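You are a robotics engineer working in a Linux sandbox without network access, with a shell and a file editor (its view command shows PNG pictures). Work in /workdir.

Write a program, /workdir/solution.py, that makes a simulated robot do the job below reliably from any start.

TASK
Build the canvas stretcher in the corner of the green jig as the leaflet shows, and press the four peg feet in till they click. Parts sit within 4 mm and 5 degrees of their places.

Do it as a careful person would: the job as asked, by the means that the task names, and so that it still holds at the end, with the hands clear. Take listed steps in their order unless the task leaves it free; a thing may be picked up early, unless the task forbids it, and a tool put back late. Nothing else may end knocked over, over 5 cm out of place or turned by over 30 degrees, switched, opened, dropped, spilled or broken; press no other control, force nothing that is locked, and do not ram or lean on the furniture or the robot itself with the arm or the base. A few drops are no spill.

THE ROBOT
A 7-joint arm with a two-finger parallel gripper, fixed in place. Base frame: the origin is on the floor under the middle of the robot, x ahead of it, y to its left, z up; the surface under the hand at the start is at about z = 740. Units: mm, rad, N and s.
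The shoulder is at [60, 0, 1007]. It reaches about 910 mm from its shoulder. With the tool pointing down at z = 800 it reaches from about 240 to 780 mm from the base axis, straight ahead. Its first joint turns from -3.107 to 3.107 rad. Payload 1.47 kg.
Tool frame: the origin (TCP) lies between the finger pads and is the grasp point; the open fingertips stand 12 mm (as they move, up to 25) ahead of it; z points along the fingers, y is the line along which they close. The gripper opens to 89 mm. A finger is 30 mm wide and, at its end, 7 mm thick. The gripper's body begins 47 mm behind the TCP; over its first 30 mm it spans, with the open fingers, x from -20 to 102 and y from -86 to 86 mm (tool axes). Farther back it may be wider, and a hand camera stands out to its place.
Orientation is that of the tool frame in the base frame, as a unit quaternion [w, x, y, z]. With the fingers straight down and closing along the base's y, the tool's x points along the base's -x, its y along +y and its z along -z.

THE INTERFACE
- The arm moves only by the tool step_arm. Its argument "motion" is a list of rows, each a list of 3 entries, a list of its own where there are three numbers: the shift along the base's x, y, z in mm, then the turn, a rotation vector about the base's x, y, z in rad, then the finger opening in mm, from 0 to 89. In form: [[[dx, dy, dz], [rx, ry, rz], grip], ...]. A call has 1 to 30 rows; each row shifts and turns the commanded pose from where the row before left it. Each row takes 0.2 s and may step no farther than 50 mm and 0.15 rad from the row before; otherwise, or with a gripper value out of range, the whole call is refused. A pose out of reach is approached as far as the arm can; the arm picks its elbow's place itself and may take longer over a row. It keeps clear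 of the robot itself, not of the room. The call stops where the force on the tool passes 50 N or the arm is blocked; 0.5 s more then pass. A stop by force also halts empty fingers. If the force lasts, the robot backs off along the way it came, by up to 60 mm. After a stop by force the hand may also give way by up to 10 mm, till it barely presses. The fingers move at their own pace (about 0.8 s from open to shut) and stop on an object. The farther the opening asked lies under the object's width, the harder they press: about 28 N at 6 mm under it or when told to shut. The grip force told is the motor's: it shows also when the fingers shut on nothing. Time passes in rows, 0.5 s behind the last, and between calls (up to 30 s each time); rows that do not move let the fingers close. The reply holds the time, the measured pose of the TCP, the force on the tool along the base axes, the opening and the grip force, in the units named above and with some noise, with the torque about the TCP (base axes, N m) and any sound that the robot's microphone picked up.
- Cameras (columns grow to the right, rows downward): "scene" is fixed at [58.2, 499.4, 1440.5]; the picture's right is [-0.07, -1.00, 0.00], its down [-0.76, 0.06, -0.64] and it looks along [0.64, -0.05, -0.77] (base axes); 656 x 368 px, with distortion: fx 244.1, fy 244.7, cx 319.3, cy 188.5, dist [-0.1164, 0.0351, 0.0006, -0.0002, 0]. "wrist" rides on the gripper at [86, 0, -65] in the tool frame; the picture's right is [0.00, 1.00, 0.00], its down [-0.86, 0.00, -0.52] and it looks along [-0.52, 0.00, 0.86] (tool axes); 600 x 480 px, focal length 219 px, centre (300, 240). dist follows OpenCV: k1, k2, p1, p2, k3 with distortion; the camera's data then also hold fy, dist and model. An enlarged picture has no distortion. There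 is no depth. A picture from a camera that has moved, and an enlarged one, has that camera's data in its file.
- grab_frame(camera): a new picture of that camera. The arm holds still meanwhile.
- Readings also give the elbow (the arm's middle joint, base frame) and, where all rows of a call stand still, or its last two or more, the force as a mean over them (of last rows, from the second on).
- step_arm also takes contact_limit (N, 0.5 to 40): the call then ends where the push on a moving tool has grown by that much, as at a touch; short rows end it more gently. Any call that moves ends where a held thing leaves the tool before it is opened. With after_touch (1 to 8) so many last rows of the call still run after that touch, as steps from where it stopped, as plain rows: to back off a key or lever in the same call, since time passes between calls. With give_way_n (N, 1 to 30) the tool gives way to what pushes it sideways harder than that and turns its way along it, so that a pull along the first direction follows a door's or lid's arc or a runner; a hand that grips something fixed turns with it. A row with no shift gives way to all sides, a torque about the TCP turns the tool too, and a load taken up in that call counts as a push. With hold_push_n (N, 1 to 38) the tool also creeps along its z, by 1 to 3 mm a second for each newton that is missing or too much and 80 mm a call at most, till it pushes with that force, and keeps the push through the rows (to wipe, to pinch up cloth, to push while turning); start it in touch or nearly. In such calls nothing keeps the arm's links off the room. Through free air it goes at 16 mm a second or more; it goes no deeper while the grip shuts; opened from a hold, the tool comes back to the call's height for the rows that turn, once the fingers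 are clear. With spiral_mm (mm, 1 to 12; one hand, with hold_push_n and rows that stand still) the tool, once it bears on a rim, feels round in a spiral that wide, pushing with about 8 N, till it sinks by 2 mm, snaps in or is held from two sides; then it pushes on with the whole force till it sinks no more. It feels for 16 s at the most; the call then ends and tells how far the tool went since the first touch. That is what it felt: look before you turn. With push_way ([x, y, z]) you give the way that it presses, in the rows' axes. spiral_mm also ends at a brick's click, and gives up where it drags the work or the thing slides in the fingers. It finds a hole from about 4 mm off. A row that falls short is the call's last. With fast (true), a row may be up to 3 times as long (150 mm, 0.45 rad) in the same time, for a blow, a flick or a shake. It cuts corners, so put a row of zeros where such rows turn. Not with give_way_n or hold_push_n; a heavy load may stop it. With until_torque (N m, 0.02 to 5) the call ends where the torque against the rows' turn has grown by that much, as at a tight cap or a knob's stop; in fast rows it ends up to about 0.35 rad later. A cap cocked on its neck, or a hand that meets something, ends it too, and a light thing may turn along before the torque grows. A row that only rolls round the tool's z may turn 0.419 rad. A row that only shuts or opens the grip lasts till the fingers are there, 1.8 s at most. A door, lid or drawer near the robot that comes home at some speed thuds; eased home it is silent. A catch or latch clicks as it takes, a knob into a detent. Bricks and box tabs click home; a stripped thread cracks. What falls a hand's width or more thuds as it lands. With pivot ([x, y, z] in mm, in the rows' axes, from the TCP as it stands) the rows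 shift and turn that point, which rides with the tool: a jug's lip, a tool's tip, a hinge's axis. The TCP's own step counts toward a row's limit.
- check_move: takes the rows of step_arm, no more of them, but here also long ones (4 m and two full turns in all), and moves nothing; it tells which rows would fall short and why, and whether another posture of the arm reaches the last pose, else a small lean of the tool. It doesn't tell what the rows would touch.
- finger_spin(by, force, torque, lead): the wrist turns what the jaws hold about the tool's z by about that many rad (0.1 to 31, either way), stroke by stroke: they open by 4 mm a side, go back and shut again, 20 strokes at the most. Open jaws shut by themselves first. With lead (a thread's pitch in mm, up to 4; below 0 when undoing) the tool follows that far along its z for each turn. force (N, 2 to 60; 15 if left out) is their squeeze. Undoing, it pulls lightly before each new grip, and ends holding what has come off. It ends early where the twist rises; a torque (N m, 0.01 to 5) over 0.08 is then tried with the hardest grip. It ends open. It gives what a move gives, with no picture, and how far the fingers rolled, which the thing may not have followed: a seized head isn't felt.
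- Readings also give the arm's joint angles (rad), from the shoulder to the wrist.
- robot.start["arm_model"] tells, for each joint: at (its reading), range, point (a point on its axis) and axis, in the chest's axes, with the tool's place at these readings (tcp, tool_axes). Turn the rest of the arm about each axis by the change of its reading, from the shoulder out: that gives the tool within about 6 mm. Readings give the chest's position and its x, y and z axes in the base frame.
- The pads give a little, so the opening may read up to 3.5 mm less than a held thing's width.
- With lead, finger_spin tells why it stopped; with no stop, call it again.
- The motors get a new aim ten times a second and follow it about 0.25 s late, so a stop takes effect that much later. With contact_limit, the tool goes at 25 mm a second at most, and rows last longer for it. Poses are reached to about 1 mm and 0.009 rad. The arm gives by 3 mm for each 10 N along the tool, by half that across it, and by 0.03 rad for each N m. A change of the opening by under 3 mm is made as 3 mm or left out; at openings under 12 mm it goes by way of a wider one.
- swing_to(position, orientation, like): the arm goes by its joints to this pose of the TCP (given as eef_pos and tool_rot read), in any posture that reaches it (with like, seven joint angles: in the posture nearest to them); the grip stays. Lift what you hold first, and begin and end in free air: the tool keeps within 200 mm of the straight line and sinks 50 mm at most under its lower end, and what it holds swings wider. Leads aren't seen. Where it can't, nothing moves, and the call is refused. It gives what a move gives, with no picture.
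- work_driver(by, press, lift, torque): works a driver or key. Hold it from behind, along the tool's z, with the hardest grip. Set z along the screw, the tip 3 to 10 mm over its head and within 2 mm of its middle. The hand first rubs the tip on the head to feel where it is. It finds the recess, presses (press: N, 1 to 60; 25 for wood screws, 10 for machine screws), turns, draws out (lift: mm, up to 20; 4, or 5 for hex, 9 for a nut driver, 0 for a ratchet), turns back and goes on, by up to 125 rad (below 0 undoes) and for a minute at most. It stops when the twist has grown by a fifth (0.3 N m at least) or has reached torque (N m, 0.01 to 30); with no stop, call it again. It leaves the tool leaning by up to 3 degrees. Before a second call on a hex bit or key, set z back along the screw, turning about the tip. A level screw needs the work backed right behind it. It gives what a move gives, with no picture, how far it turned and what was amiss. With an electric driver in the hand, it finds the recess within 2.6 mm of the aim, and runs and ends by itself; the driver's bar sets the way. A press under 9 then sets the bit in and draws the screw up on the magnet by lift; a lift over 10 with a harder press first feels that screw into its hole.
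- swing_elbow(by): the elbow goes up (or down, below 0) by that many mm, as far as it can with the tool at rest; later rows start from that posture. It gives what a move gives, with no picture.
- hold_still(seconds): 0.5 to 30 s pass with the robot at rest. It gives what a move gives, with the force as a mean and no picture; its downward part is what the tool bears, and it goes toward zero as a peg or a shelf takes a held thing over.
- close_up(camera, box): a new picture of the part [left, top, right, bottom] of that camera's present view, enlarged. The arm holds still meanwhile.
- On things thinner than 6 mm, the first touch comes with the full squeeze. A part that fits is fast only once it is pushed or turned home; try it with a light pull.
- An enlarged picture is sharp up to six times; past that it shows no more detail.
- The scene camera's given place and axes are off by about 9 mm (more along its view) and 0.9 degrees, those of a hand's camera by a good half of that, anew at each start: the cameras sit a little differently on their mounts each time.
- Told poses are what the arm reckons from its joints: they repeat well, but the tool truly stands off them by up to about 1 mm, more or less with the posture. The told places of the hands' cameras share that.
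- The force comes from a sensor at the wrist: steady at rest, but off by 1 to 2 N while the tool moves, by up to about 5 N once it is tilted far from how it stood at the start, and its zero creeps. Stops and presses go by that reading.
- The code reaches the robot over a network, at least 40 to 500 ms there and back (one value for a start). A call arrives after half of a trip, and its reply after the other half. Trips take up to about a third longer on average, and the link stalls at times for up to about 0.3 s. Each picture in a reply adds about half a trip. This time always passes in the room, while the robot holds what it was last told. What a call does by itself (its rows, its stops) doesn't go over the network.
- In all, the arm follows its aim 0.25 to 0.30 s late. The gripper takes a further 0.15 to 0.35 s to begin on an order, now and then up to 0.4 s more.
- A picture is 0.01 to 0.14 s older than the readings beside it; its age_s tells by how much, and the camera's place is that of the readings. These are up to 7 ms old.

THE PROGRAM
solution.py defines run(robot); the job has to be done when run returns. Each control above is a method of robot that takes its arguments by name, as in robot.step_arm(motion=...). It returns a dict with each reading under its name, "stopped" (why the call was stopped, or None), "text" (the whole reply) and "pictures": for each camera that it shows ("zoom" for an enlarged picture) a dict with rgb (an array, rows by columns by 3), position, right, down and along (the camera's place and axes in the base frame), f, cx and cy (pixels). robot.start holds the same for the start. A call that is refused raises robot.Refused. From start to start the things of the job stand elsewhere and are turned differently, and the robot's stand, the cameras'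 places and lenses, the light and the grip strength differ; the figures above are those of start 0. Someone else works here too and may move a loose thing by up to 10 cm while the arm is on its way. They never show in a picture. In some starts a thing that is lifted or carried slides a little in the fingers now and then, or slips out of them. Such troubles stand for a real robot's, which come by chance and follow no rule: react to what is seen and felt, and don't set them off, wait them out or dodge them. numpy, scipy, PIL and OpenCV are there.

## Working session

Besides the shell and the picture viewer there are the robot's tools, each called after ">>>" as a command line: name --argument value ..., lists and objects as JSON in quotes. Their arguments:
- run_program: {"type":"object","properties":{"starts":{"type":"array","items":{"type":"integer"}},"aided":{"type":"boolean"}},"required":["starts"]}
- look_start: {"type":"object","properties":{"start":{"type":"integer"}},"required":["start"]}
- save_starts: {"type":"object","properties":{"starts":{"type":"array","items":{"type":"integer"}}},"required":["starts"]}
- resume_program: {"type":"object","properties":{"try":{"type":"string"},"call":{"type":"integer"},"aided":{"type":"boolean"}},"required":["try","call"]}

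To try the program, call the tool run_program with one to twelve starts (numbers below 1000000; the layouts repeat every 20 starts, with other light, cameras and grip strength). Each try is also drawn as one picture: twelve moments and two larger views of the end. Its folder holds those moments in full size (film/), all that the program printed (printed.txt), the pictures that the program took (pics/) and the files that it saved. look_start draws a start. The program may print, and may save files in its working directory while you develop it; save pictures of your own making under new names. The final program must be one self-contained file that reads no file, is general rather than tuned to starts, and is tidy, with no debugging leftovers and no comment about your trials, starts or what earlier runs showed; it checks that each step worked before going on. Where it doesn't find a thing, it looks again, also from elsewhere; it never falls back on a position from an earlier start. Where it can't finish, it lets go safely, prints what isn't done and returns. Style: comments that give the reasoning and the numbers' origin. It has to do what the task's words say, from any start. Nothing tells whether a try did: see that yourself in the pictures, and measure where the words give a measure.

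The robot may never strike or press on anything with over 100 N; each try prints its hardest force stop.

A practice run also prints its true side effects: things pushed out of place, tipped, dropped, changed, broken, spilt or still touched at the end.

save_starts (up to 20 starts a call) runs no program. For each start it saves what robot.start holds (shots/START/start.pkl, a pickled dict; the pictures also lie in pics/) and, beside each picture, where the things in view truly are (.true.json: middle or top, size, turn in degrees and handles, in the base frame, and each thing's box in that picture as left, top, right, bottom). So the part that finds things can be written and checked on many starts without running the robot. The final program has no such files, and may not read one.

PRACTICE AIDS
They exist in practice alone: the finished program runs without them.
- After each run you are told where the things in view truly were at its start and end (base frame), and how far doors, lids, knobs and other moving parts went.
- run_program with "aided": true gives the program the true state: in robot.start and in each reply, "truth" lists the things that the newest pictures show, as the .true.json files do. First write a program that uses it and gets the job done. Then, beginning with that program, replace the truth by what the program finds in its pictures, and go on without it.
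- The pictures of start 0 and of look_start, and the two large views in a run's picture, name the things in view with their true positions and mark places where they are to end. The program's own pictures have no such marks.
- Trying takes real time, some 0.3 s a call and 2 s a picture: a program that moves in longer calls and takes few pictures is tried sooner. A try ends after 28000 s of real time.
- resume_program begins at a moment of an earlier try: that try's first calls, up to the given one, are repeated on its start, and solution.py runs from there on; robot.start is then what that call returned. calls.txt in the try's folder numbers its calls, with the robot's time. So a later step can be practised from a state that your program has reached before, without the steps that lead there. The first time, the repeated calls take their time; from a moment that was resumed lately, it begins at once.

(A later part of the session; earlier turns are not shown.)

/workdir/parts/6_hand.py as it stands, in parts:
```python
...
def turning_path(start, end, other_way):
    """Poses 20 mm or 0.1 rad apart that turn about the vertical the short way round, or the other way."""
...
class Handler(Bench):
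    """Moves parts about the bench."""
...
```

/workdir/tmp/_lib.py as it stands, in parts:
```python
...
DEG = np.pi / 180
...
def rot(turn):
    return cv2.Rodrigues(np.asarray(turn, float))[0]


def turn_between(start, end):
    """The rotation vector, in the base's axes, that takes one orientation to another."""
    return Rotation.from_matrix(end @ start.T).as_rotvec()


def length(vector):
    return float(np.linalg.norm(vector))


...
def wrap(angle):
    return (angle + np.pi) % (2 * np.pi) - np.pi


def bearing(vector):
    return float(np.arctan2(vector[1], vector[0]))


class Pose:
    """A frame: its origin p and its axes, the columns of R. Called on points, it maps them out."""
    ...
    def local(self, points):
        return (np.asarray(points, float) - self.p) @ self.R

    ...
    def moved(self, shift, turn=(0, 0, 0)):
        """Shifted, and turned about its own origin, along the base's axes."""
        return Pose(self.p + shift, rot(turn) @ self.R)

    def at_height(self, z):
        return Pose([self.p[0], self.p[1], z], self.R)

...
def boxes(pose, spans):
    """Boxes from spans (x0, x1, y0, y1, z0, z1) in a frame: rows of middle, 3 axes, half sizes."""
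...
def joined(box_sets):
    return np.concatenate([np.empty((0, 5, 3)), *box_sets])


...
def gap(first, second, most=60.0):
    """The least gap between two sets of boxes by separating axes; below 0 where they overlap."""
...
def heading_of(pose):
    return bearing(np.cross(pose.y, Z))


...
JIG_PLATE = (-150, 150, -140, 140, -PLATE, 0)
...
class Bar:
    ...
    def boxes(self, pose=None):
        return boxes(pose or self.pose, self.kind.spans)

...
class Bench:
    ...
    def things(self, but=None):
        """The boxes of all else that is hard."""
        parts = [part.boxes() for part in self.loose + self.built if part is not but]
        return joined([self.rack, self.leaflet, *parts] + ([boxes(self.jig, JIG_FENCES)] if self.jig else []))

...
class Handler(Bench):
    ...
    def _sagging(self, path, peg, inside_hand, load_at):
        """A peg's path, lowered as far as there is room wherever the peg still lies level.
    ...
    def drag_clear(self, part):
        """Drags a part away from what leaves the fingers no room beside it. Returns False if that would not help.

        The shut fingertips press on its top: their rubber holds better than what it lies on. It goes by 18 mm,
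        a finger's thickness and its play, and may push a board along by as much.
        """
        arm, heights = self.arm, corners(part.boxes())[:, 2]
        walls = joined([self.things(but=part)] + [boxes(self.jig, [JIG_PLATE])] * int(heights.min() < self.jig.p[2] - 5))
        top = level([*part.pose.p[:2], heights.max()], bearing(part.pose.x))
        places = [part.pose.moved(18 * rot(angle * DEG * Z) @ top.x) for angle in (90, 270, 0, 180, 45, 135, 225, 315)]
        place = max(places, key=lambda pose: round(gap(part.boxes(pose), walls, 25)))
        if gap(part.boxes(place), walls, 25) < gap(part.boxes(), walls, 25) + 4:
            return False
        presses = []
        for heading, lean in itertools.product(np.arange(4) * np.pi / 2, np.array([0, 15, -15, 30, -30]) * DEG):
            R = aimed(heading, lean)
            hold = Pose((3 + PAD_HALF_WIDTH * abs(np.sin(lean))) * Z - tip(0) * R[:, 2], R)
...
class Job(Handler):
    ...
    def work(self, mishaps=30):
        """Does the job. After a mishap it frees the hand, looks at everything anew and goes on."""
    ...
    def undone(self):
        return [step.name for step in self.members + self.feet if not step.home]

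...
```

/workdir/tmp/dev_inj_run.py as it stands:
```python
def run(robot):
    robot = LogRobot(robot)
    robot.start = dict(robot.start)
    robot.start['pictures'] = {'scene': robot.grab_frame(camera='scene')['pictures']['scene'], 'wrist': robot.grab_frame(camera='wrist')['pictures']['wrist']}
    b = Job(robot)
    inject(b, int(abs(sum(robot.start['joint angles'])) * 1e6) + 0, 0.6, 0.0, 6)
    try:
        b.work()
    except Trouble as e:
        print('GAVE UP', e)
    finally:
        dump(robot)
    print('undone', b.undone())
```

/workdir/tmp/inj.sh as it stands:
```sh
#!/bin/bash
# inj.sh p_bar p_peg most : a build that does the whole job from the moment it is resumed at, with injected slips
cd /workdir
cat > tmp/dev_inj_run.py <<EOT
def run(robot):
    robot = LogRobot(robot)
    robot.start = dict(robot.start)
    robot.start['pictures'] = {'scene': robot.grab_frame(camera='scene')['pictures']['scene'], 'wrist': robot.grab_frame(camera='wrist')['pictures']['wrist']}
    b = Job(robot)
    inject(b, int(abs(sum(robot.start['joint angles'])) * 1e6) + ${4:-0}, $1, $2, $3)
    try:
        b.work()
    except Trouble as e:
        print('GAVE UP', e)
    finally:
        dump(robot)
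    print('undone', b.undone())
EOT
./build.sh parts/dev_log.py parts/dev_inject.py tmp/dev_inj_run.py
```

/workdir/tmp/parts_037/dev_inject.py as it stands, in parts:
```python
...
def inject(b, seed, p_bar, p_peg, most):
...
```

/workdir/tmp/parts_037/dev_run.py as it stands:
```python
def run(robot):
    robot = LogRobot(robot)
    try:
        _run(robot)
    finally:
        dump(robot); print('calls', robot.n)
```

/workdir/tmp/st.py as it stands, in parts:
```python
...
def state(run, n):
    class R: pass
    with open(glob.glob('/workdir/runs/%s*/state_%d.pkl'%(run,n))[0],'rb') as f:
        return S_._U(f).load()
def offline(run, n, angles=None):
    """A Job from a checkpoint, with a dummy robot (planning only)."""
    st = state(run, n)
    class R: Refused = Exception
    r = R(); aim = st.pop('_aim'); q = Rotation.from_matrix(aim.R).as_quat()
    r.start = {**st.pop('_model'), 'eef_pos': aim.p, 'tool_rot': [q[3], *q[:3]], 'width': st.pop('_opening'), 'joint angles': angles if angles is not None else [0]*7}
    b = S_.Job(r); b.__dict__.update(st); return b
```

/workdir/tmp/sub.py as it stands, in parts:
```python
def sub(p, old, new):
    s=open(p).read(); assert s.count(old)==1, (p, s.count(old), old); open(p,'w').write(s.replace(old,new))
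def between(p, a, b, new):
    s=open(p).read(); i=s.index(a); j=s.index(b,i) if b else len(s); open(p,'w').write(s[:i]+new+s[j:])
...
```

```bash
cd /workdir && python3 - <<'E'
import sys; sys.path.insert(0,'/workdir/tmp')
from sub import *
between(H,"def turning_path(","class Handler(",'''def turning_path(start, end, other_way, stops):
    """Poses 20 mm or 0.1 rad apart that turn about the vertical the short way round, or the other way.

    A stop on the way is a point with the shares of that turn, and of the tilt, that are done by then.
    """
    turn = wrap(heading_of(end) - heading_of(start))
    tilt = turn_between(start.R, rot(-turn * Z) @ end.R)
    turn -= other_way * 2 * np.pi * np.sign(turn)
    states = [np.r_[start.p, 0, 0]]
    for stop in [*stops, np.r_[end.p, 1, 1]]:
        leg = stop - states[-1]
        count = int(np.ceil(max(length(leg[:2]) / 20, length(leg[3:] * [turn, length(tilt)]) / 0.1, 1)))
        states.extend(np.linspace(states[-1], stop, count + 1)[1:])
    return [Pose(state[:3], rot(state[3] * turn * Z) @ rot(state[4] * tilt) @ start.R) for state in states]


''')
between(H,"        # The routes are those of the part","                if any(gap(load, obstacles, 8)",'''        # The routes are those of the part, with the tool's orientation: straight, or by way of the jig.
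        first, last = Pose((start @ inside_hand).p, start.R), Pose(goal.p, goal.R @ hold.R)
        routes = list(itertools.product((False, True), [[]] + [[np.r_[self.jig([0, -40, 0]), a, a]] for a in (1, 0)]))
        # A peg that slips may roll far. So it heads away from the table's edge, and is stood up only over the frame.
        if goal.x[2] < -0.8:
            routes[:0] = itertools.product((False, True), [[np.r_[self.jig([0, 40, 0]), a, 0]] for a in (0.5, 1)])
        for height in self.jig.p[2] + np.array([26, 39, 57, 80, 115]):
            if height < max(goal.p[2] + 12, first.p[2] - 1):
                continue
            for other_way, stops in routes:
                high = [pose.at_height(height).moved(-pose.R @ inside_hand.p)
                        for pose in turning_path(first, last, other_way, stops)]
''')
E
./build.sh parts/dev_log.py parts/dev_run.py; sed -n '/def carry_paths/,/def pick_up/p' parts/6_hand.py; timeout 560 ./py tmp/routes.py 032 033
```

```text
    def carry_paths(self, part, hold, width, start, posture, goal, margin=1.0):
        """Clear paths from a grip to over a goal, the lowest first: a part that slips has then not far to fall.

        The heights take a part over the fences, the frame, a peg in the frame, and then over anything.
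        """
        obstacles, inside_hand = joined([self.floors(), self.things(but=part)]), hold.inverse()

        def load_at(pose):
            return joined([hand_boxes(pose, width), part.boxes(pose @ inside_hand)])

        # The routes are those of the part, with the tool's orientation: straight, or by way of the jig.
        first, last = Pose((start @ inside_hand).p, start.R), Pose(goal.p, goal.R @ hold.R)
        routes = list(itertools.product((False, True), [[]] + [[np.r_[self.jig([0, -40, 0]), a, a]] for a in (1, 0)]))
        # A peg that slips may roll far. So it heads away from the table's edge, and is stood up only over the frame.
        if goal.x[2] < -0.8:
            routes[:0] = itertools.product((False, True), [[np.r_[self.jig([0, 40, 0]), a, 0]] for a in (0.5, 1)])
        for height in self.jig.p[2] + np.array([26, 39, 57, 80, 115]):
            if height < max(goal.p[2] + 12, first.p[2] - 1):
                continue
            for other_way, stops in routes:
                high = [pose.at_height(height).moved(-pose.R @ inside_hand.p)
                        for pose in turning_path(first, last, other_way, stops)]
                if any(gap(load, obstacles, 8) < 7 * margin or gap(load, self.cloths, 1) < -12
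                       for load in map(load_at, high[1:])):
                    continue
                for path in [self._sagging(high, part, inside_hand, load_at), high] if isinstance(part, Peg) else [high]:
                    path = self.arm.line(path[0], 12, start) + path[1:]
                    postures = self.arm.track(path, posture, 0.2 * margin - 0.05)
                    if postures and all(gap(self.arm.link_boxes(angles), obstacles, 16) > 12 * margin
                                        for angles in postures[::3]):
                        yield path

    def _sagging(self, path, peg, inside_hand, load_at):
        """A peg's path, lowered as far as there is room wherever the peg still lies level.

        It stays over the level of the jig's top, and so over any part that has been moved unseen.
        """
        obstacles = joined([self.obstacles(but=peg), boxes(self.jig, [(-2000, 2000, -2000, 2000, -PLATE, 0)])])
        rooms = [0.0 if abs((pose @ inside_hand).x[2]) > 0.4 else
                 next(by for by in itertools.count(0.0, 5) if gap(load_at(pose.moved(-(by + 5) * Z)), obstacles, 8) < 7)
                 for pose in path]
        # It rises a pose or two ahead of what is in its way, since the arm cuts corners.
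        return [pose.moved(-by * Z) for pose, by in zip(path, uniform_filter1d(minimum_filter1d(rooms, 5), 3))]

    def pick_up(self, part, grip, posture):
start42 6s V n37 z17-35/57 s0.2 | - | V n38 z17-30/57 s0.2 | V n50 z17-32/57 s0.3 | V n54 z22-37/57 s0.5
start43 10s V n39 z17-30/57 s0.2 | V n42 z22-37/57 s0.2 | V n62 z17-32/57 s0.3 | V n56 z17-30/57 s0.3 | V n59 z22-29/57 s1.0
start44 6s V n40 z17-30/57 s0.1 | - | V n41 z17-37/57 s0.1 | - | V n35 z17-30/57 s0.1 | V n43 z22-30/57 s1.1 | V n43 z17-35/57 s1.2
start45 4s V n37 z22-37/57 s0.3 | V n34 z17-37/57 s0.7 | - | V n33 z17-30/57 s0.9 | V n41 z22-32/57 s1.3
start46 94s - | V n33 z17-30/57 s0.2 | - | V n38 z17-30/57 s0.2 | V n39 z22-32/57 s0.2 | V n45 z17-30/57 s0.8 | V n43 z22-32/57 s0.4 | V n47 z17-34/57 s0.4
start47 25s V n34 z22-35/57 s0.3 | - | V n41 z17-37/57 s0.1 | V n41 z22-32/57 s1.1 | V n65 z22-34/57 s1.6 | V n64 z17-35/57 s0.9
start48 32s - | o n39 z22-57/57 s1.3 | V n38 z22-32/57 s0.2 | V n37 z22-32/57 s0.2 | - | V n33 z17-35/57 s0.4 | - | V n41 z17-37/57 s0.4
start49 8s V n40 z17-30/57 s0.3 | - | V n43 z20-48/80 s1.5 | V n41 z17-30/57 s1.8
start50 15s V n40 z22-32/57 s0.2 | - | V n50 z17-30/57 s0.2 | V n38 z17-30/57 s0.2 | - | V n36 z17-32/57 s0.2 | V n36 z17-32/57 s0.2 | - | V n36 z17-32/57 s0.3 | V n41 z17-37/57 s0.2
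start51 7s - | - | V n33 z17-35/57 s0.4 | - | V n55 z17-30/57 s0.4 | V n40 z22-34/57 s1.6 | V n54 z22-40/57 s1.8
start52 7s - | V n34 z17-35/57 s0.1 | - | - | V n55 z17-35/57 s0.1 | V n36 z17-32/57 s0.1 | o n30 z22-57/57 s1.1 | V n50 z17-32/57 s1.2
start53 6s - | - | V n32 z17-30/57 s0.2 | V n44 z17-30/57 s0.3 | V n54 z17-57/57 s0.5
start54 5s V n39 z17-34/57 s0.8 | V n43 z22-32/57 s0.2 | V n43 z22-32/57 s0.9 | V n51 z17-47/57 s1.2
start55 8s V n40 z17-37/57 s0.2 | - | V n38 z17-30/57 s0.2 | - | V n42 z22-34/57 s0.1 | V n33 z17-35/57 s0.1 | V n61 z22-37/57 s1.3 | -
start57 7s V n37 z22-37/57 s0.1 | V n33 z17-30/57 s0.1 | - | V n41 z17-37/57 s0.3 | V n40 z17-37/57 s0.3 | - | V n34 z17-30/57 s1.0 | V n47 z22-35/57 s1.5
start58 6s - | V n32 z17-30/57 s0.2 | V n41 z17-35/57 s0.2 | - | V n35 z17-30/57 s0.3 | V n45 z22-34/57 s0.5
start59 6s - | V n33 z17-30/57 s0.3 | V n54 z17-35/57 s0.2 | V n40 z22-34/57 s0.9 | V n44 z17-37/57 s1.9
start60 7s V n35 z17-34/57 s0.2 | V n35 z17-34/57 s0.2 | - | V n38 z17-30/57 s0.2 | - | V n36 z17-30/57 s0.4 | -
```

```bash
cd /workdir && python3 - <<'E'
import sys; sys.path.insert(0,'/workdir/tmp')
from sub import *
sub(H,'''                for path in [self._sagging(high, part, inside_hand, load_at), high] if isinstance(part, Peg) else [high]:
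''','''                low = [self._sagging(high, part, inside_hand, load_at)] if isinstance(part, Peg) else []
                for path in low + [high]:
''')
sub(H,'''        walls = joined([self.things(but=part)] + [boxes(self.jig, [JIG_PLATE])] * int(heights.min() < self.jig.p[2] - 5))
''','''        below_plate = bool(heights.min() < self.jig.p[2] - 5)
        walls = joined([self.things(but=part)] + [boxes(self.jig, [JIG_PLATE])] * below_plate)
''')
E
cat > tmp/inj2.sh <<'E'
#!/bin/bash
# inj2.sh RUN CALL p_bar p_peg most : resume from a checkpoint with injected slips
cd /workdir
./resume.sh $1 $2 "inject(b, $2 + ${6:-0}, $3, $4, $5)
try: b.work()
except Trouble as e: print('GAVE UP', e)
print('undone', b.undone())" >/dev/null
./build.sh parts/dev_log.py parts/dev_inject.py tmp/dev_resume.py
E
chmod +x tmp/inj2.sh; for s in 47 51 58; do grep -B1 "## plant" runs/03[23]_start$s/log.txt | head -1; done; tmp/inj2.sh 032_start47 $(grep -B1 "## plant" runs/032_start47/log.txt | head -1 | awk '{print $3}') 0 0.7 10
```

```text
## CHECKPOINT 423 
## CHECKPOINT 328 
## CHECKPOINT 315 
```

>>> resume_program --try "032_start47" --call 423

```text
start 47: the program ran to its end; ended at 1663 s after 699 calls; force stops 0; side effects: none; picture: runs/040_start47/film.png
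truly, at the start (base frame, mm): long bar middle [447.0, 273.0, 755.0], turned -176.0 degrees; long bar middle [461.0, 146.0, 755.0], turned -176.0 degrees; cross brace middle [388.0, 206.0, 755.0], turned 4.0 degrees; short bar middle [459.0, -314.0, 755.0], turned 180.0 degrees; short bar middle [452.0, -380.0, 755.0], turned 180.0 degrees; peg foot middle [304.0, -443.0, 749.0], turned -17.0 degrees; peg foot middle [327.0, -319.0, 751.0], turned 168.0 degrees; peg foot middle [618.0, -391.0, 749.0], turned -56.0 degrees; peg foot middle [427.0, -517.0, 749.0], turned 49.0 degrees; short bar board middle [455.0, -380.0, 749.0], turned -90.0 degrees; corner jig middle [455.0, -90.0, 754.0], turned -90.0 degrees
truly, at the end (base frame, mm): long bar middle [390.0, -86.0, 769.0], turned 90.0 degrees; long bar middle [560.0, -86.0, 769.0], turned -90.0 degrees; cross brace middle [475.0, -86.0, 769.0], turned 0.0 degrees; short bar middle [475.0, 24.0, 769.0], turned 180.0 degrees; short bar middle [475.0, -196.0, 769.0], turned 0.0 degrees; peg foot middle [390.0, 24.0, 785.0], turned -61.0 degrees; peg foot middle [560.0, 24.0, 785.0], turned 28.0 degrees; peg foot middle [560.0, -196.0, 785.0], turned 54.0 degrees; peg foot middle [390.0, -196.0, 785.0], turned 22.0 degrees; corner jig middle [455.0, -90.0, 754.0], turned -90.0 degrees; short bar board middle [455.0, -380.0, 749.0], turned -90.0 degrees; stretcher leaflet middle [758.0, -98.0, 873.0], turned -90.0 degrees; long bar board middle [452.0, 209.0, 743.0], turned -86.0 degrees
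Looking again: injected slip.
Looking again: injected slip.
Looking again: injected slip.
Looking again: the peg foot is not where it was.
Looking again: injected slip.
Looking again: injected slip.
Looking again: injected slip.
Looking again: injected slip.
Looking again: no peg foot is to be seen.
undone []
```

```bash
cd /workdir; cat > tmp/dr.sh <<'E'
#!/bin/bash
cd /workdir; for d in runs/$1*; do echo $d; grep "DROPPED\|TROUBLE\|## survey\|put_aside\|drag_clear\|## press [TF]" $d/log.txt | sed 's/peg f\[/[/g; s/^## //' | grep -v "injected slip" | cut -c1-${2:-170} | uniq; done
E
chmod +x tmp/dr.sh; tmp/dr.sh 040
```

```text
runs/040_start47
survey [230.9, -123.1, -8.0]/-106 [305.6, 166.5, -11.6]/-145 [354.3, -146.2, -11.2]/-107 [423.6, -32.0, -11.1]/45 
DROPPED peg foot at [-13.  48.  57.]
survey [305.6, 166.2, -10.8]/-146 [41.3, 57.3, 9.0]/29 [423.5, -31.9, -10.6]/46 [354.2, -145.6, -10.5]/-107 
press True 
put_aside peg foot
DROPPED peg foot at [296. 106.  21.]
survey [281.2, 168.2, -10.1]/-173 [423.4, -31.5, -11.6]/46 [354.0, -145.8, -11.6]/-107 
put_aside peg foot
DROPPED peg foot at [275.  61.  21.]
survey [247.3, 72.3, -5.9]/-175 [423.3, -31.6, -11.6]/45 [354.1, -144.9, -11.3]/-107 
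press True 
TROUBLE in pick_up the peg foot is not where it was
survey [423.3, -31.9, -10.7]/46 [308.4, -172.0, -10.5]/-113 
press True 
DROPPED peg foot at [217.   3.  17.]
survey [207.0, 5.3, -4.7]/164 
DROPPED peg foot at [69. 28. 37.]
survey [21.2, 9.0, 8.8]/-63 (11s)
put_aside peg foot
drag_clear peg foot
survey [29.3, 7.9, 9.6]/-70 
put_aside peg foot
DROPPED peg foot at [38.  3. 34.]
survey [37.3, 3.1, 9.5]/-176 (10s)
DROPPED peg foot at [14. 27. 37.]
survey [34.9, 31.2, 12.8]/52 STANDS 
put_aside peg foot
drag_clear peg foot
survey  
TROUBLE in plant no peg foot is to be seen
survey [31.5, 28.1, 13.5]/-37 STANDS (12s)
put_aside peg foot
drag_clear peg foot
survey [48.9, 13.1, 9.0]/-43 
press True 
```

```bash
cd /workdir && cat runs/032_start47/printed.txt | head; grep -B12 "TROUBLE in pick_up" runs/040_start47/log.txt | cut -c1-170; tmp/inj.sh 0.4 0.4 8
```

```text
Looking again: the peg foot is not where it was.
The stretcher is built and its four pegs have clicked in.
calls 680
713 1010s step_arm n10 d[-145.6 -299.6 -137.4] w0.17 g58  -> [327.7, -464.0, 848.0] F [0.0, 0.9, 0.0] w 58.1 q [-0.700,0.382,-0.379,1.932,0.188,0.862,-2.749]  
714 close_up {'camera': 'wrist', 'box': [215, 172, 315, 252]}
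715 1013s swing_to  -> [288.4, -569.5, 849.9] F [0.0, 0.4, 0.0] w 58.1 q [-1.250,0.958,0.026,0.909,0.098,1.602,-2.815]  
716 1013s step_arm n1 d[  0.2  -0.  -26.9] w0.01 g58  -> [289.3, -570.4, 824.5] F [0.3, 0.0, 0.2] w 58.1 q [-1.243,0.990,0.023,0.925,0.091,1.559,-2.813]  
717 close_up {'camera': 'wrist', 'box': [256, 59, 376, 155]}
## inspect peg f[354.3, -145.8, -10.6]/-107 
## pick_up peg f[354.3, -145.8, -10.6]/-107 w19/41 cost 0.0 hold [-6.  0. 21.] lean 24
718 1018s step_arm n1 d[0. 0. 0.] w0.00 g41  -> [288.9, -569.4, 823.0] F [-0.2, 0.4, -0.1] w 41.1 q [-1.244,0.988,0.023,0.934,0.094,1.553,-2.806]  
719 1019s step_arm n1 d[ 0.   0.  26.8] w0.00 g41  -> [288.5, -569.0, 850.0] F [-0.3, 0.4, 0.0] w 41.1 q [-1.246,0.965,0.024,0.897,0.093,1.611,-2.800]  
720 1023s swing_to  -> [314.9, -446.4, 850.1] F [-0.3, 0.5, 0.1] w 41.1 q [-0.918,0.531,-0.033,1.646,-0.237,1.309,-0.552]  
721 1024s step_arm n1 d[ -0.1   0.  -35. ] w0.01 g41  -> [314.5, -445.9, 814.8] F [-0.2, 0.4, -0.1] w 41.1 q [-0.916,0.576,-0.038,1.682,-0.237,1.223,-0.527]  
722 close_up {'camera': 'wrist', 'box': [244, 191, 344, 271]}
## TROUBLE in pick_up the peg foot is not where it was
```

>>> resume_program --try "033_start51" --call 1

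```text
start 51: the program ran to its end; ended at 1682 s after 958 calls; force stops 0; side effects: none; picture: runs/041_start51/film.png
truly, at the start (base frame, mm): long bar middle [388.0, 368.0, 755.0], turned 178.0 degrees; long bar middle [411.0, 275.0, 755.0], turned -164.0 degrees; cross brace middle [349.0, 445.0, 749.0], turned -7.0 degrees; short bar middle [434.0, -216.0, 755.0], turned 172.0 degrees; short bar middle [297.0, -379.0, 754.0], turned 0.0 degrees; peg foot middle [256.0, -215.0, 749.0], turned -152.0 degrees; peg foot middle [239.0, -311.0, 749.0], turned 38.0 degrees; peg foot middle [430.0, -314.0, 755.0], turned 95.0 degrees; peg foot middle [537.0, -366.0, 751.0], turned -77.0 degrees; corner jig middle [405.0, 10.0, 754.0], turned -90.0 degrees; stretcher leaflet middle [697.0, 57.0, 873.0], turned -99.0 degrees; short bar board middle [405.0, -280.0, 749.0], turned -90.0 degrees
truly, at the end (base frame, mm): long bar middle [340.0, 13.0, 769.0], turned 90.0 degrees; long bar middle [509.0, 12.0, 769.0], turned -90.0 degrees; cross brace middle [425.0, 13.0, 769.0], turned 180.0 degrees; short bar middle [425.0, 123.0, 769.0], turned 180.0 degrees; short bar middle [425.0, -98.0, 769.0], turned 180.0 degrees; peg foot middle [510.0, 122.0, 785.0], turned 125.0 degrees; peg foot middle [340.0, 123.0, 785.0], turned 147.0 degrees; peg foot middle [509.0, -98.0, 785.0], turned -117.0 degrees; peg foot middle [340.0, -97.0, 785.0], turned 166.0 degrees; corner jig middle [405.0, 10.0, 754.0], turned -90.0 degrees; stretcher leaflet middle [697.0, 57.0, 873.0], turned -99.0 degrees; long bar board middle [386.0, 304.0, 743.0], turned -92.0 degrees; short bar board middle [407.0, -289.0, 749.0], turned -90.0 degrees
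Looking again: injected slip.
Looking again: the short bar is not where it was.
Looking again: injected slip.
Looking again: injected slip.
Looking again: injected slip.
Looking again: injected slip.
Looking again: injected slip.
Looking again: injected slip.
Looking again: injected slip.
Looking again: no clear way for the arm.
undone []
```

>>> resume_program --try "033_start55" --call 1

```text
start 55: the program ran to its end; ended at 2250 s after 1361 calls; force stops 0; side effects: none; picture: runs/042_start55/film.png
truly, at the start (base frame, mm): long bar middle [170.0, 685.0, 755.0], turned -135.0 degrees; long bar middle [270.0, 583.0, 755.0], turned 48.0 degrees; cross brace middle [202.0, 626.0, 755.0], turned -135.0 degrees; short bar middle [535.0, 280.0, 754.0], turned 48.0 degrees; short bar middle [600.0, 244.0, 755.0], turned 36.0 degrees; peg foot middle [595.0, 49.0, 749.0], turned -68.0 degrees; peg foot middle [517.0, 103.0, 749.0], turned -108.0 degrees; peg foot middle [733.0, 187.0, 751.0], turned -75.0 degrees; peg foot middle [758.0, 336.0, 749.0], turned -64.0 degrees; short bar board middle [626.0, 230.0, 749.0], turned -45.0 degrees
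truly, at the end (base frame, mm): long bar middle [371.0, 392.0, 769.0], turned 135.0 degrees; long bar middle [491.0, 511.0, 769.0], turned -45.0 degrees; cross brace middle [431.0, 452.0, 769.0], turned 45.0 degrees; short bar middle [354.0, 530.0, 769.0], turned 45.0 degrees; short bar middle [509.0, 374.0, 769.0], turned 45.0 degrees; peg foot middle [294.0, 470.0, 785.0], turned -32.0 degrees; peg foot middle [414.0, 589.0, 785.0], turned 165.0 degrees; peg foot middle [569.0, 433.0, 785.0], turned 172.0 degrees; peg foot middle [733.0, 400.0, 749.0], turned 22.0 degrees; corner jig middle [421.0, 435.0, 754.0], turned -45.0 degrees; stretcher leaflet middle [597.0, 665.0, 873.0], turned -54.0 degrees; long bar board middle [216.0, 640.0, 743.0], turned -45.0 degrees; short bar board middle [632.0, 221.0, 749.0], turned -45.0 degrees
Looking again: injected slip.
Looking again: stopped in row 11: the held thing left the tool; the commanded pose is now the measured one.
Looking again: injected slip.
Looking again: injected slip.
Looking again: injected slip.
Looking again: the cross brace is not where it was.
Looking again: stopped in row 22: the held thing left the tool; the commanded pose is now the measured one.
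Looking again: injected slip.
Looking again: injected slip.
Looking again: injected slip.
Looking again: injected slip.
Looking again: the peg foot is not where it was.
Looking again: no peg foot is to be seen.
Looking again: no peg foot is to be seen.
Looking again: no peg foot is to be seen.
Looking again: no peg foot is to be seen.
Looking again: no peg foot is to be seen.
Looking again: no peg foot is to be seen.
Looking again: no peg foot is to be seen.
Looking again: no peg foot is to be seen.
Looking again: no peg foot is to be seen.
Looking again: no peg foot is to be seen.
Looking again: no peg foot is to be seen.
Looking again: no peg foot is to be seen.
Looking again: no peg foot is to be seen.
Looking again: no peg foot is to be seen.
Looking again: no peg foot is to be seen.
Looking again: no peg foot is to be seen.
Looking again: no peg foot is to be seen.
Looking again: no peg foot is to be seen.
GAVE UP no peg foot is to be seen
undone ['near right peg']
```

>>> resume_program --try "032_start42" --call 1

```text
start 42: the program ran to its end; ended at 1344 s after 894 calls; force stops 0; side effects: none; picture: runs/043_start42/film.png
truly, at the start (base frame, mm): long bar middle [21.0, 659.0, 749.0], turned -119.0 degrees; long bar middle [222.0, 564.0, 755.0], turned -132.0 degrees; cross brace middle [123.0, 529.0, 755.0], turned -128.0 degrees; short bar middle [547.0, 244.0, 755.0], turned -135.0 degrees; short bar middle [588.0, 192.0, 755.0], turned -135.0 degrees; peg foot middle [640.0, 106.0, 754.0], turned -62.0 degrees; peg foot middle [490.0, 85.0, 749.0], turned -55.0 degrees; peg foot middle [751.0, 275.0, 749.0], turned -68.0 degrees; peg foot middle [695.0, 129.0, 749.0], turned -33.0 degrees; short bar board middle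 [590.0, 194.0, 749.0], turned -45.0 degrees
truly, at the end (base frame, mm): long bar middle [335.0, 357.0, 769.0], turned 135.0 degrees; long bar middle [456.0, 476.0, 769.0], turned -45.0 degrees; cross brace middle [396.0, 417.0, 769.0], turned -135.0 degrees; short bar middle [318.0, 495.0, 769.0], turned -135.0 degrees; short bar middle [474.0, 339.0, 769.0], turned -135.0 degrees; peg foot middle [258.0, 436.0, 785.0], turned 138.0 degrees; peg foot middle [379.0, 554.0, 785.0], turned 12.0 degrees; peg foot middle [534.0, 399.0, 785.0], turned 170.0 degrees; peg foot middle [413.0, 279.0, 785.0], turned 149.0 degrees; corner jig middle [385.0, 400.0, 754.0], turned -45.0 degrees; short bar board middle [595.0, 195.0, 749.0], turned -45.0 degrees; long bar board middle [172.0, 604.0, 743.0], turned -42.0 degrees; stretcher leaflet middle [569.0, 656.0, 873.0], turned -29.0 degrees
Looking again: injected slip.
Looking again: the long bar is not where it was.
Looking again: injected slip.
Looking again: injected slip.
Looking again: injected slip.
Looking again: injected slip.
Looking again: injected slip.
Looking again: injected slip.
Looking again: injected slip.
Looking again: the peg foot is not where it was.
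undone []
```

```bash
cd /workdir; tmp/dr.sh 042 200 | tail -32; grep -n -A22 "TROUBLE in pick_up\|TROUBLE in inspect the peg" runs/042_start55/log.txt | tail -40 | grep "close_up\|grab\|##" | cut -c1-140; cat parts/4_x_pegs.py
```

```text
survey  
TROUBLE in plant no peg foot is to be seen
survey  
TROUBLE in plant no peg foot is to be seen
survey  
TROUBLE in plant no peg foot is to be seen
survey  (9s)
TROUBLE in plant no peg foot is to be seen
survey  (9s)
TROUBLE in plant no peg foot is to be seen
survey  
TROUBLE in plant no peg foot is to be seen
survey  
TROUBLE in plant no peg foot is to be seen
survey  
TROUBLE in plant no peg foot is to be seen
survey  
TROUBLE in plant no peg foot is to be seen
survey  
TROUBLE in plant no peg foot is to be seen
survey  
TROUBLE in plant no peg foot is to be seen
survey  
TROUBLE in plant no peg foot is to be seen
survey  (9s)
TROUBLE in plant no peg foot is to be seen
survey  
TROUBLE in plant no peg foot is to be seen
survey  
TROUBLE in plant no peg foot is to be seen
survey  
TROUBLE in plant no peg foot is to be seen
940:## TROUBLE in pick_up the peg foot is not where it was
945-864 close_up {'camera': 'wrist', 'box': [90, 0, 541, 360]}
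947-867 close_up {'camera': 'wrist', 'box': [54, 6, 486, 351]}
949-870 close_up {'camera': 'wrist', 'box': [122, 0, 548, 340]}
951-873 close_up {'camera': 'wrist', 'box': [96, 22, 509, 352]}
953-875 close_up {'camera': 'wrist', 'box': [2, 21, 413, 350]}
955-878 close_up {'camera': 'wrist', 'box': [166, 0, 579, 329]}
956-## survey peg f[393.1, -151.9, -11.7]/59 peg f[398.7, 51.4, -7.9]/-29 
958-880 close_up {'camera': 'wrist', 'box': [132, 18, 451, 273]}
959-## check_frame *-0.5,-0.5,-0.6,-1.0 | *0.0,-0.7,0.2,0.2 | *0.1,0.1,-0.0,-0.0 | *-0.1,-0.4,0.5,0.5 | *-0.3,-0.3,0.6,-0.5  jig [420.6 436.
961-## CHECKPOINT 881 
962-## plant far right peg


# ----- pegs

def peg_distances(cell=0.1, span=40.0):
    """The distance to a peg's surface, below 0 inside it, as a function that looks it up in a table."""
    outline = np.vstack([PEG_PROFILE, PEG_PROFILE[::-1] * [1, -1]])
    solid = np.zeros((int(2 * span / cell),) * 2, np.uint8)
    cv2.fillPoly(solid, [np.round((outline + span) / cell).astype(np.int32)], 1)
    table = cv2.distanceTransform(1 - solid, cv2.DIST_L2, 0) - cv2.distanceTransform(solid, cv2.DIST_L2, 0)
    table = cv2.GaussianBlur(table * cell, (0, 0), 1.5)

    def distance(along, radius):
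        return map_coordinates(table, [(radius + span) / cell, (along + span) / cell], order=1, mode="nearest")

    return distance


PEG_DISTANCE = peg_distances()


def redder(rgb, ratio):
    """Where red is over so many times green: about 3 on a peg, 2 on red cloth, 1.1 on pale wood."""
    return rgb[..., 0] - ratio * rgb[..., 1] > 4


def peg_outline(shot, point, radius=34):
    """Rays along the outline of the red patch nearest to a point, where the hand does not cut it."""
    middle, reach = shot.project(point), radius * shot.scale(point)
    # The window is redrawn at 200 cells a side, whatever the picture's scale.
    grid = middle + reach * np.stack(np.meshgrid(*[np.linspace(-1, 1, 200)] * 2), -1)
    window = cv2.GaussianBlur(shot.sample(grid), (0, 0), 0.8)
    # A peg's rim is paler than its core, so the patch may grow by 2 mm into what is just reddish.
    core = cv2.morphologyEx(redder(window, 2.25).astype(np.uint8), cv2.MORPH_OPEN, np.ones((4, 4), np.uint8))
    outlines = patches(redder(window, 1.42) & (cv2.distanceTransform(1 - core, cv2.DIST_L2, 3) < 6), 300)
    if not outlines:
        return np.empty((0, 3))
    cells = max(outlines, key=lambda outline: cv2.pointPolygonTest(outline, (100, 100), True))[::3]
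    cells = cells[(cells > 0).all(1) & (cells < 199).all(1)]
    rays = shot.rays(grid[cells[:, 1], cells[:, 0]])
    return rays[shot.sees(shot.eye + rays * length(point - shot.eye), grow=1.0)]


def peg_misses(shot, rays, pose):
    """By how much each ray passes the peg; a ray of its outline just grazes it."""
    depths = (rays @ (pose([5, 0, 0]) - shot.eye))[:, None] + np.linspace(-19, 19, 39)
    local = pose.local(shot.eye + depths[..., None] * rays[:, None])
    return PEG_DISTANCE(local[..., 0], np.hypot(local[..., 1], local[..., 2])).min(1)


def fit_peg(shots, guesses, free=np.ones(5)):
    """The best fit of a peg to its outlines, and the share of these that it explains.

    free tells what may change: its place along x, y and z, its heading and its slope.
    """
    outlines = [(shot, rays) for shot in shots for rays in [peg_outline(shot, guesses[0]([3, 0, 0]))] if len(rays) > 15]
    if not outlines:
        return 0.0, guesses[0]

    def posed(values, guess):
        values = values * free
        return along_axis(guess.p + values[:3], guess.x + (values[3] * guess.y + values[4] * guess.z) / 15)

    def misses(values, guess):
        pose = posed(values, guess)
        return np.concatenate([peg_misses(shot, rays, pose) for shot, rays in outlines] + [0.05 * values])

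    fits = []
    for guess in guesses:
        for softness in (2.0, 0.4):
            best = least_squares(misses, np.zeros(5), args=(guess,), loss="cauchy", f_scale=softness,
                                 jac=lambda values, guess: slopes(misses, values, guess), max_nfev=12, xtol=1e-3)
            guess = posed(best.x, guess)
        fits.append((best.cost, guess))
    pose = min(fits, key=lambda fit: fit[0])[1]
    near = [np.abs(peg_misses(shot, rays, pose)) < 0.4 + 0.7 / shot.scale(pose.p) for shot, rays in outlines]
    return float(np.concatenate(near).mean()), pose


def slopes(function, values, *more, step=0.1):
    """The Jacobian by steps wide enough to bridge the cells of a table."""
    at = function(values, *more)
    return np.column_stack([(function(values + step * way, *more) - at) / step for way in np.eye(len(values))])


def fit_loose_peg(shots, peg):
    """As fit_peg, from where a peg was seen; from afar its two ends may have been mistaken."""
    mark, pose = fit_peg(shots, [peg.pose, along_axis(peg.pose([5, 0, 0]), -peg.pose.x)])
    if mark < 0.8:      # it may have turned, or stand on its head
        mark, pose = fit_peg(shots, [pose] + [along_axis(peg.pose.p, way) for way in (peg.pose.y, -peg.pose.y, Z)])
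    return mark, Peg(pose)


def fit_peg_at_height(shot, peg):
    """As fit_peg, from one picture: the peg's height and slope are kept."""
    mark, pose = fit_peg([shot], [peg.pose], free=np.array([1, 1, 0, 1, 0]))
    return mark, Peg(pose)


def fit_held_peg(shot, peg):
    """A peg between the pads and its mark. The size of its head tells how far off it is."""
    shot.hand = joined([])      # the edges are chosen to lie clear of the pads
    pose, shares = fit_edges([shot], HELD_PEG_EDGES, peg.pose, lambda _: shot.hand, reaches=(7, 4, 2, 1, 0.5))
    return min(shares.get(group, 0.0) for group in (0, 1)), Peg(pose)


def find_pegs(shots, frame, span):
    """The pegs that lie on a frame's plane within a span, each with its mark."""
    found, places = [], []
    for shot in shots:
        plan = Plan(shot, frame.moved(PEG_RADIUS * Z), span, 1.0)
        red = redder(cv2.GaussianBlur(plan.rgb, (0, 0), 1), 2.25) & plan.seen
        # Seen from the side a peg's body covers 430 mm^2, and 250 from its end.
        for outline in patches(red, 120, opening=5, closing=3):
            patch, half = rectangle(plan.place(outline))
            if half.max() < 35 and all(length(patch.p - place) > 12 for place in places):
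                places.append(patch.p)
                found.append(fit_loose_peg(shots, Peg(along_axis(patch.p, patch.x if half[0] > half[1] else patch.y))))
    return found
```

```bash
cd /workdir && tmp/dr.sh 042 200 | grep -v "no peg foot" | sed -n '14,36p'; n=$(grep -n "no peg foot" runs/042_start55/log.txt | head -1 | cut -d: -f1); sed -n "$((n-24)),$((n+16))p" runs/042_start55/log.txt | grep "close_up\|grab" | cut -c1-90; cat tmp/v.py
```

```text
survey [305.2, -169.4, -11.9]/117 [392.9, -152.9, -11.4]/58 [313.9, 167.7, -10.0]/160 [398.1, 50.9, -7.0]/-29 long [-354.2, -1.5, -4.8]/90 cross[-67.3, -2.4, 18.5]/117 (10s)
DROPPED cross brace at [-39.  -3.  39.]
survey [305.6, -169.4, -13.2]/117 [399.1, 51.7, -8.0]/-32 [314.6, 168.8, -10.1]/160 [393.8, -152.3, -13.3]/59 long [-354.0, -1.3, -5.0]/90 cross[-49.8, -11.4, 26.5]/9 (10s)
TROUBLE in inspect the cross brace is not where it was
survey [305.4, -168.7, -12.3]/118 [314.2, 169.7, -10.7]/161 [393.2, -151.6, -12.1]/59 [398.6, 52.0, -7.4]/-28 long [-354.2, -1.5, -4.5]/90 cross[-40.3, -9.1, 24.3]/10 (10s)
TROUBLE in carry stopped in row 22: the held thing left the tool; the commanded pose is now the measured one
survey [305.3, -169.1, -10.8]/117 [314.2, 167.7, -9.7]/160 [398.2, 50.9, -6.7]/-29 [393.1, -152.2, -10.5]/58 cross[7.2, -3.2, 8.6]/91 long [-354.4, -1.1, -4.8]/90 (9s)
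DROPPED cross brace at [-5. -2. 26.]
survey [305.3, -169.8, -12.1]/119 [313.9, 167.6, -8.9]/161 [393.2, -152.6, -11.3]/58 [398.7, 51.1, -7.6]/-29 cross[4.3, -2.2, 9.1]/94 long [-354.6, -1.0, -4.8]/90 (9s)
DROPPED cross brace at [-5. -2. 26.]
survey [305.5, -169.8, -11.6]/118 [393.1, -152.3, -11.8]/59 [398.5, 51.3, -7.9]/-30 [314.3, 168.6, -11.2]/162 long [-354.2, -2.0, -4.5]/90 cross[1.2, -2.8, 8.4]/92 (10s)
DROPPED cross brace at [-5. -2. 26.]
survey [314.2, 168.0, -9.7]/160 [398.4, 51.1, -6.7]/-29 [305.5, -169.3, -11.1]/117 [393.3, -152.1, -10.4]/58 cross[1.8, -2.1, 8.9]/91 long [-354.3, -1.3, -4.9]/90 (9s)
DROPPED cross brace at [-5. -2. 26.]
survey [305.2, -170.3, -12.4]/119 [393.4, -153.0, -11.6]/59 [314.0, 167.1, -9.0]/160 [398.6, 50.8, -7.6]/-32 cross[2.5, -1.8, 8.9]/91 long [-354.0, -0.8, -4.0]/90 (9s)
press True 
put_aside peg foot
TROUBLE in pick_up the peg foot is not where it was
survey [393.1, -151.9, -11.7]/59 [398.7, 51.4, -7.9]/-29 
put_aside peg foot
press True 
survey  
survey  
1005 close_up {'camera': 'wrist', 'box': [149, 0, 496, 277]}
1010 close_up {'camera': 'wrist', 'box': [164, 11, 586, 349]}
1012 close_up {'camera': 'wrist', 'box': [0, 0, 446, 357]}
1014 close_up {'camera': 'wrist', 'box': [15, 0, 418, 322]}
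1016 close_up {'camera': 'wrist', 'box': [110, 0, 560, 359]}
1018 close_up {'camera': 'wrist', 'box': [0, 0, 415, 332]}
1021 close_up {'camera': 'wrist', 'box': [155, 0, 560, 323]}
1023 close_up {'camera': 'wrist', 'box': [135, 12, 464, 275]}
from off import *
d=sys.argv[1]; S=load_run(glob.glob('/workdir/runs/%s*'%d)[0]); ns=[int(a) for a in sys.argv[3:]]
print([s.n for s in S])
by={s.n:s for s in S}
ims=[label(u8((by[n] if n>=0 else S[n]).rgb).copy(),n) for n in ns]
if ims: grid(ims,int(sys.argv[2]),sc=1.0 if len(ims)<=4 else 0.7)
```

```bash
cd /workdir && ./py tmp/v.py 042_start55 2 864 867 1010 1012 >/dev/null; grep -n -B22 "TROUBLE in pick_up" runs/042_start55/log.txt | grep "##\|close_up" | cut -c1-150
```

```text
922-847 close_up {'camera': 'wrist', 'box': [137, 13, 466, 276]}
923-## check_frame *-0.4,-0.4,-0.7,-1.0 | *-0.1,-0.7,0.2,0.2 | *0.1,0.1,0.0,0.0 | *-0.2,-0.4,0.5,0.5 | *-0.3,-0.3,0.6,-0.5  jig [421.  436.4] -45.29 
924-## press True 
926-## CHECKPOINT 848 
927-## plant far right peg
929-851 close_up {'camera': 'wrist', 'box': [260, 31, 406, 147]}
931-854 close_up {'camera': 'wrist', 'box': [218, 189, 322, 273]}
932-## inspect peg f[313.8, 170.2, -15.4]/163 
933-## put_aside peg foot
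934-## pick_up peg f[313.8, 170.2, -15.4]/163 w38/60 cost 4.2 hold [ 7. 11. 19.] lean 60
939-859 close_up {'camera': 'wrist', 'box': [246, 282, 346, 362]}
940:## TROUBLE in pick_up the peg foot is not where it was
```

View /workdir/tmp/a.png

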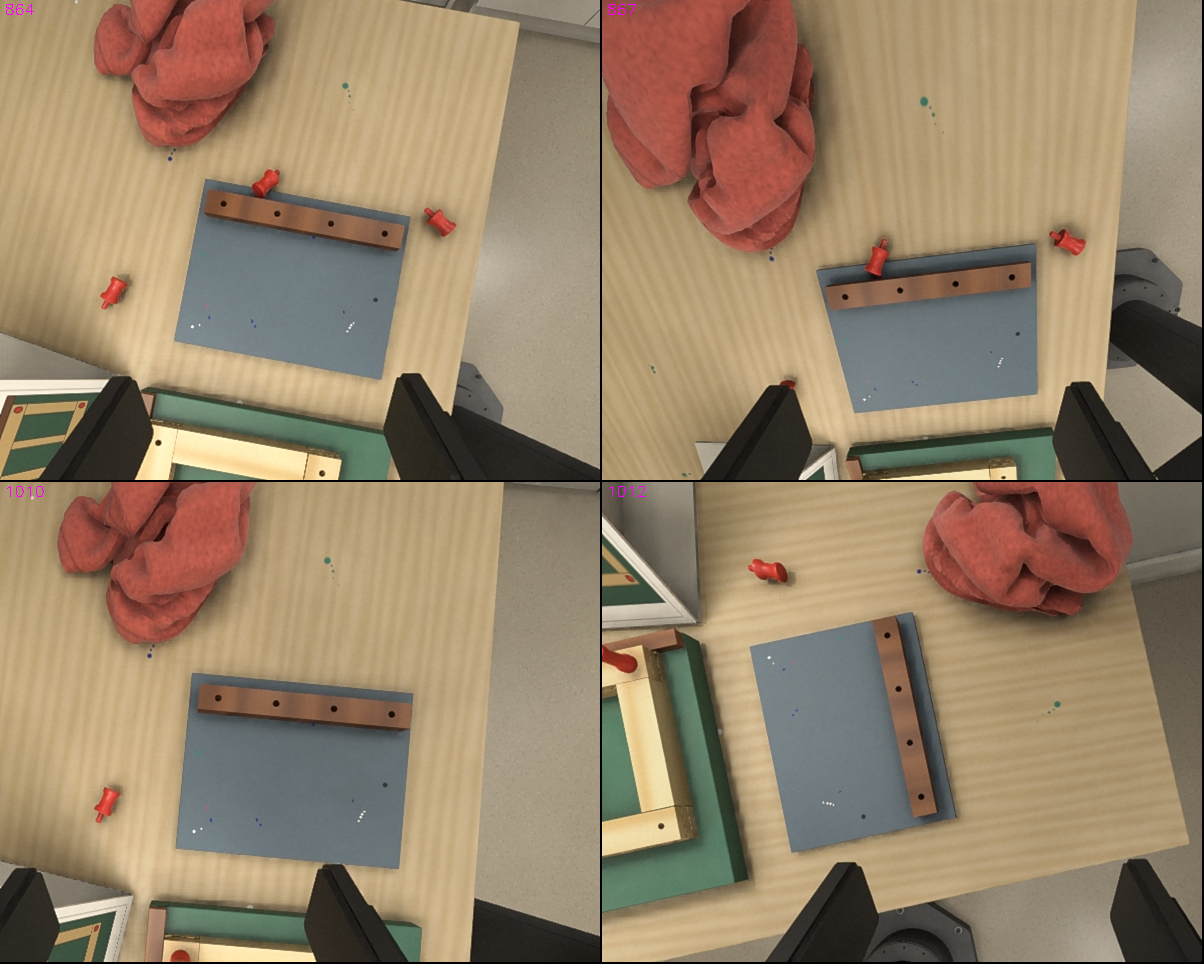

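```bash
cd /workdir && sed -n '/def leaflet_boxes/,$p' parts/4_y_fixtures.py; ./build.sh parts/dev_log.py parts/dev_run.py; cat > tmp/lf.py <<'E'
from st import *
import re
for d in sorted(glob.glob('/workdir/runs/03[0-3]*')+glob.glob('/workdir/runs/02[4-7]*')+glob.glob('/workdir/runs/04*')):
    ns=sorted(int(re.findall(r'state_(\d+)',f)[0]) for f in glob.glob(d+'/state_*'))
    if not ns: continue
    try: b=offline(os.path.basename(d),ns[0])
    except Exception as e: print(d,e); continue
    x=b.leaflet[0]; print(os.path.basename(d), int(d.split('start')[1])%20, len(b.leaflet), b.jig.local(x[0]).round(), x[4].round(), round(wrap(bearing(x[1])-bearing(b.jig.x))/DEG))
E
./py tmp/lf.py | sort -k2,2n
```

```text
def leaflet_boxes(foot, width=LEAFLET_WIDTH):
    """The room that the leaflet takes, from the frame in the middle of its lower edge."""
    return boxes(foot @ Pose([0, 0, 0], rot(-LEAFLET_LEAN * X)), [(-width / 2, width / 2, 0, 100, 0, LEAFLET_HEIGHT)])


def find_leaflet(shot, frame):
    """The leaflet, from its white lower edge on the table behind the jig; None if it is not seen."""
    plan, mask = plan_masks([shot], frame, (-480, 480, 140, 420), is_white)
    for outline in patches(mask, 1000, closing=3)[:1]:
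        hull = plan.place(cv2.convexHull(outline)[:, 0])
        # The lower edge is the longest chord that has all of the white behind it.
        chords = [(length(end - start), along_axis((start + end) / 2, end - start))
                  for start, end in itertools.permutations(hull, 2) if unit(end - start) @ frame.x > 0.8]
        chords = [(width, foot) for width, foot in chords if foot.local(hull)[:, 1].min() > -4]
        width, foot = max(chords, key=lambda chord: chord[0], default=(0, None))
        if width > 0.8 * LEAFLET_WIDTH:
            return leaflet_boxes(foot, LEAFLET_WIDTH + 20 + abs(LEAFLET_WIDTH - width))
    return None
030_start40 0 1 [123. 332.  90.] [222.  50. 148.] -2
033_start60 0 1 [123. 332.  90.] [223.  50. 148.] -2
024_start21 1 1 [ 49. 282.  90.] [222.  50. 148.] -2
030_start41 1 1 [ 50. 281.  90.] [221.  50. 148.] -1
024_start22 2 1 [-57. 332.  90.] [222.  50. 148.] 16
032_start42 2 1 [-53. 332.  90.] [224.  50. 148.] 16
043_start42 2 1 [-51. 332.  90.] [224.  50. 148.] 16
024_start23 3 1 [108. 319.  90.] [220.  50. 148.] -8
032_start43 3 1 [107. 319.  90.] [221.  50. 148.] -8
024_start24 4 1 [-88. 338.  90.] [222.  50. 148.] 2
032_start44 4 1 [-87. 338.  90.] [221.  50. 148.] 2
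026_start25 5 1 [-38. 284.  90.] [221.  50. 148.] 2
032_start45 5 1 [-37. 286.  90.] [223.  50. 148.] 2
026_start26 6 1 [ -8. 328.  90.] [221.  50. 148.] 4
032_start46 6 1 [ -7. 327.  90.] [222.  50. 148.] 4
026_start27 7 1 [ 11. 323.  90.] [222.  50. 148.] 0
032_start47 7 1 [  9. 325.  90.] [222.  50. 148.] 0
040_start47 7 1 [ 10. 325.  90.] [222.  50. 148.] 0
026_start28 8 1 [-94. 325.  90.] [223.  50. 148.] -4
033_start48 8 1 [-94. 324.  90.] [221.  50. 148.] -4
026_start29 9 1 [  6. 331.  90.] [221.  50. 148.] 8
033_start49 9 1 [  5. 332.  90.] [223.  50. 148.] 8
026_start30 10 1 [-113.  327.   90.] [221.  50. 148.] -6
033_start50 10 1 [-112.  326.   90.] [221.  50. 148.] -6
027_start31 11 1 [-44. 314.  90.] [221.  50. 148.] -8
033_start51 11 1 [-45. 314.  90.] [222.  50. 148.] -8
041_start51 11 1 [-45. 314.  90.] [222.  50. 148.] -8
027_start32 12 1 [ -9. 329.  90.] [222.  50. 148.] -5
033_start52 12 1 [ -9. 330.  90.] [222.  50. 148.] -5
027_start33 13 1 [-61. 326.  90.] [223.  50. 148.] 13
033_start53 13 1 [-61. 327.  90.] [223.  50. 148.] 14
027_start34 14 1 [ -3. 297.  90.] [221.  50. 148.] 7
033_start54 14 1 [ -2. 297.  90.] [223.  50. 148.] 6
027_start35 15 1 [-36. 308.  90.] [221.  50. 148.] -9
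033_start55 15 1 [ -7. 323.  89.] [350.  50. 148.] 0
042_start55 15 1 [-11. 305.  89.] [350.  50. 148.] 1
027_start36 16 1 [ 46. 299.  90.] [223.  50. 148.] -1
030_start56 16 1 [ 47. 299.  90.] [221.  50. 148.] -1
030_start37 17 1 [ 30. 312.  90.] [222.  50. 148.] 3
033_start57 17 1 [ 30. 313.  90.] [223.  50. 148.] 3
030_start38 18 1 [-70. 320.  90.] [221.  50. 148.] 6
031_start38 18 1 [-68. 320.  90.] [221.  50. 148.] 6
033_start58 18 1 [-74. 319.  90.] [221.  50. 148.] 5
030_start39 19 1 [-90. 347.  90.] [222.  50. 148.] -5
033_start59 19 1 [-91. 345.  90.] [221.  50. 148.] -5
```

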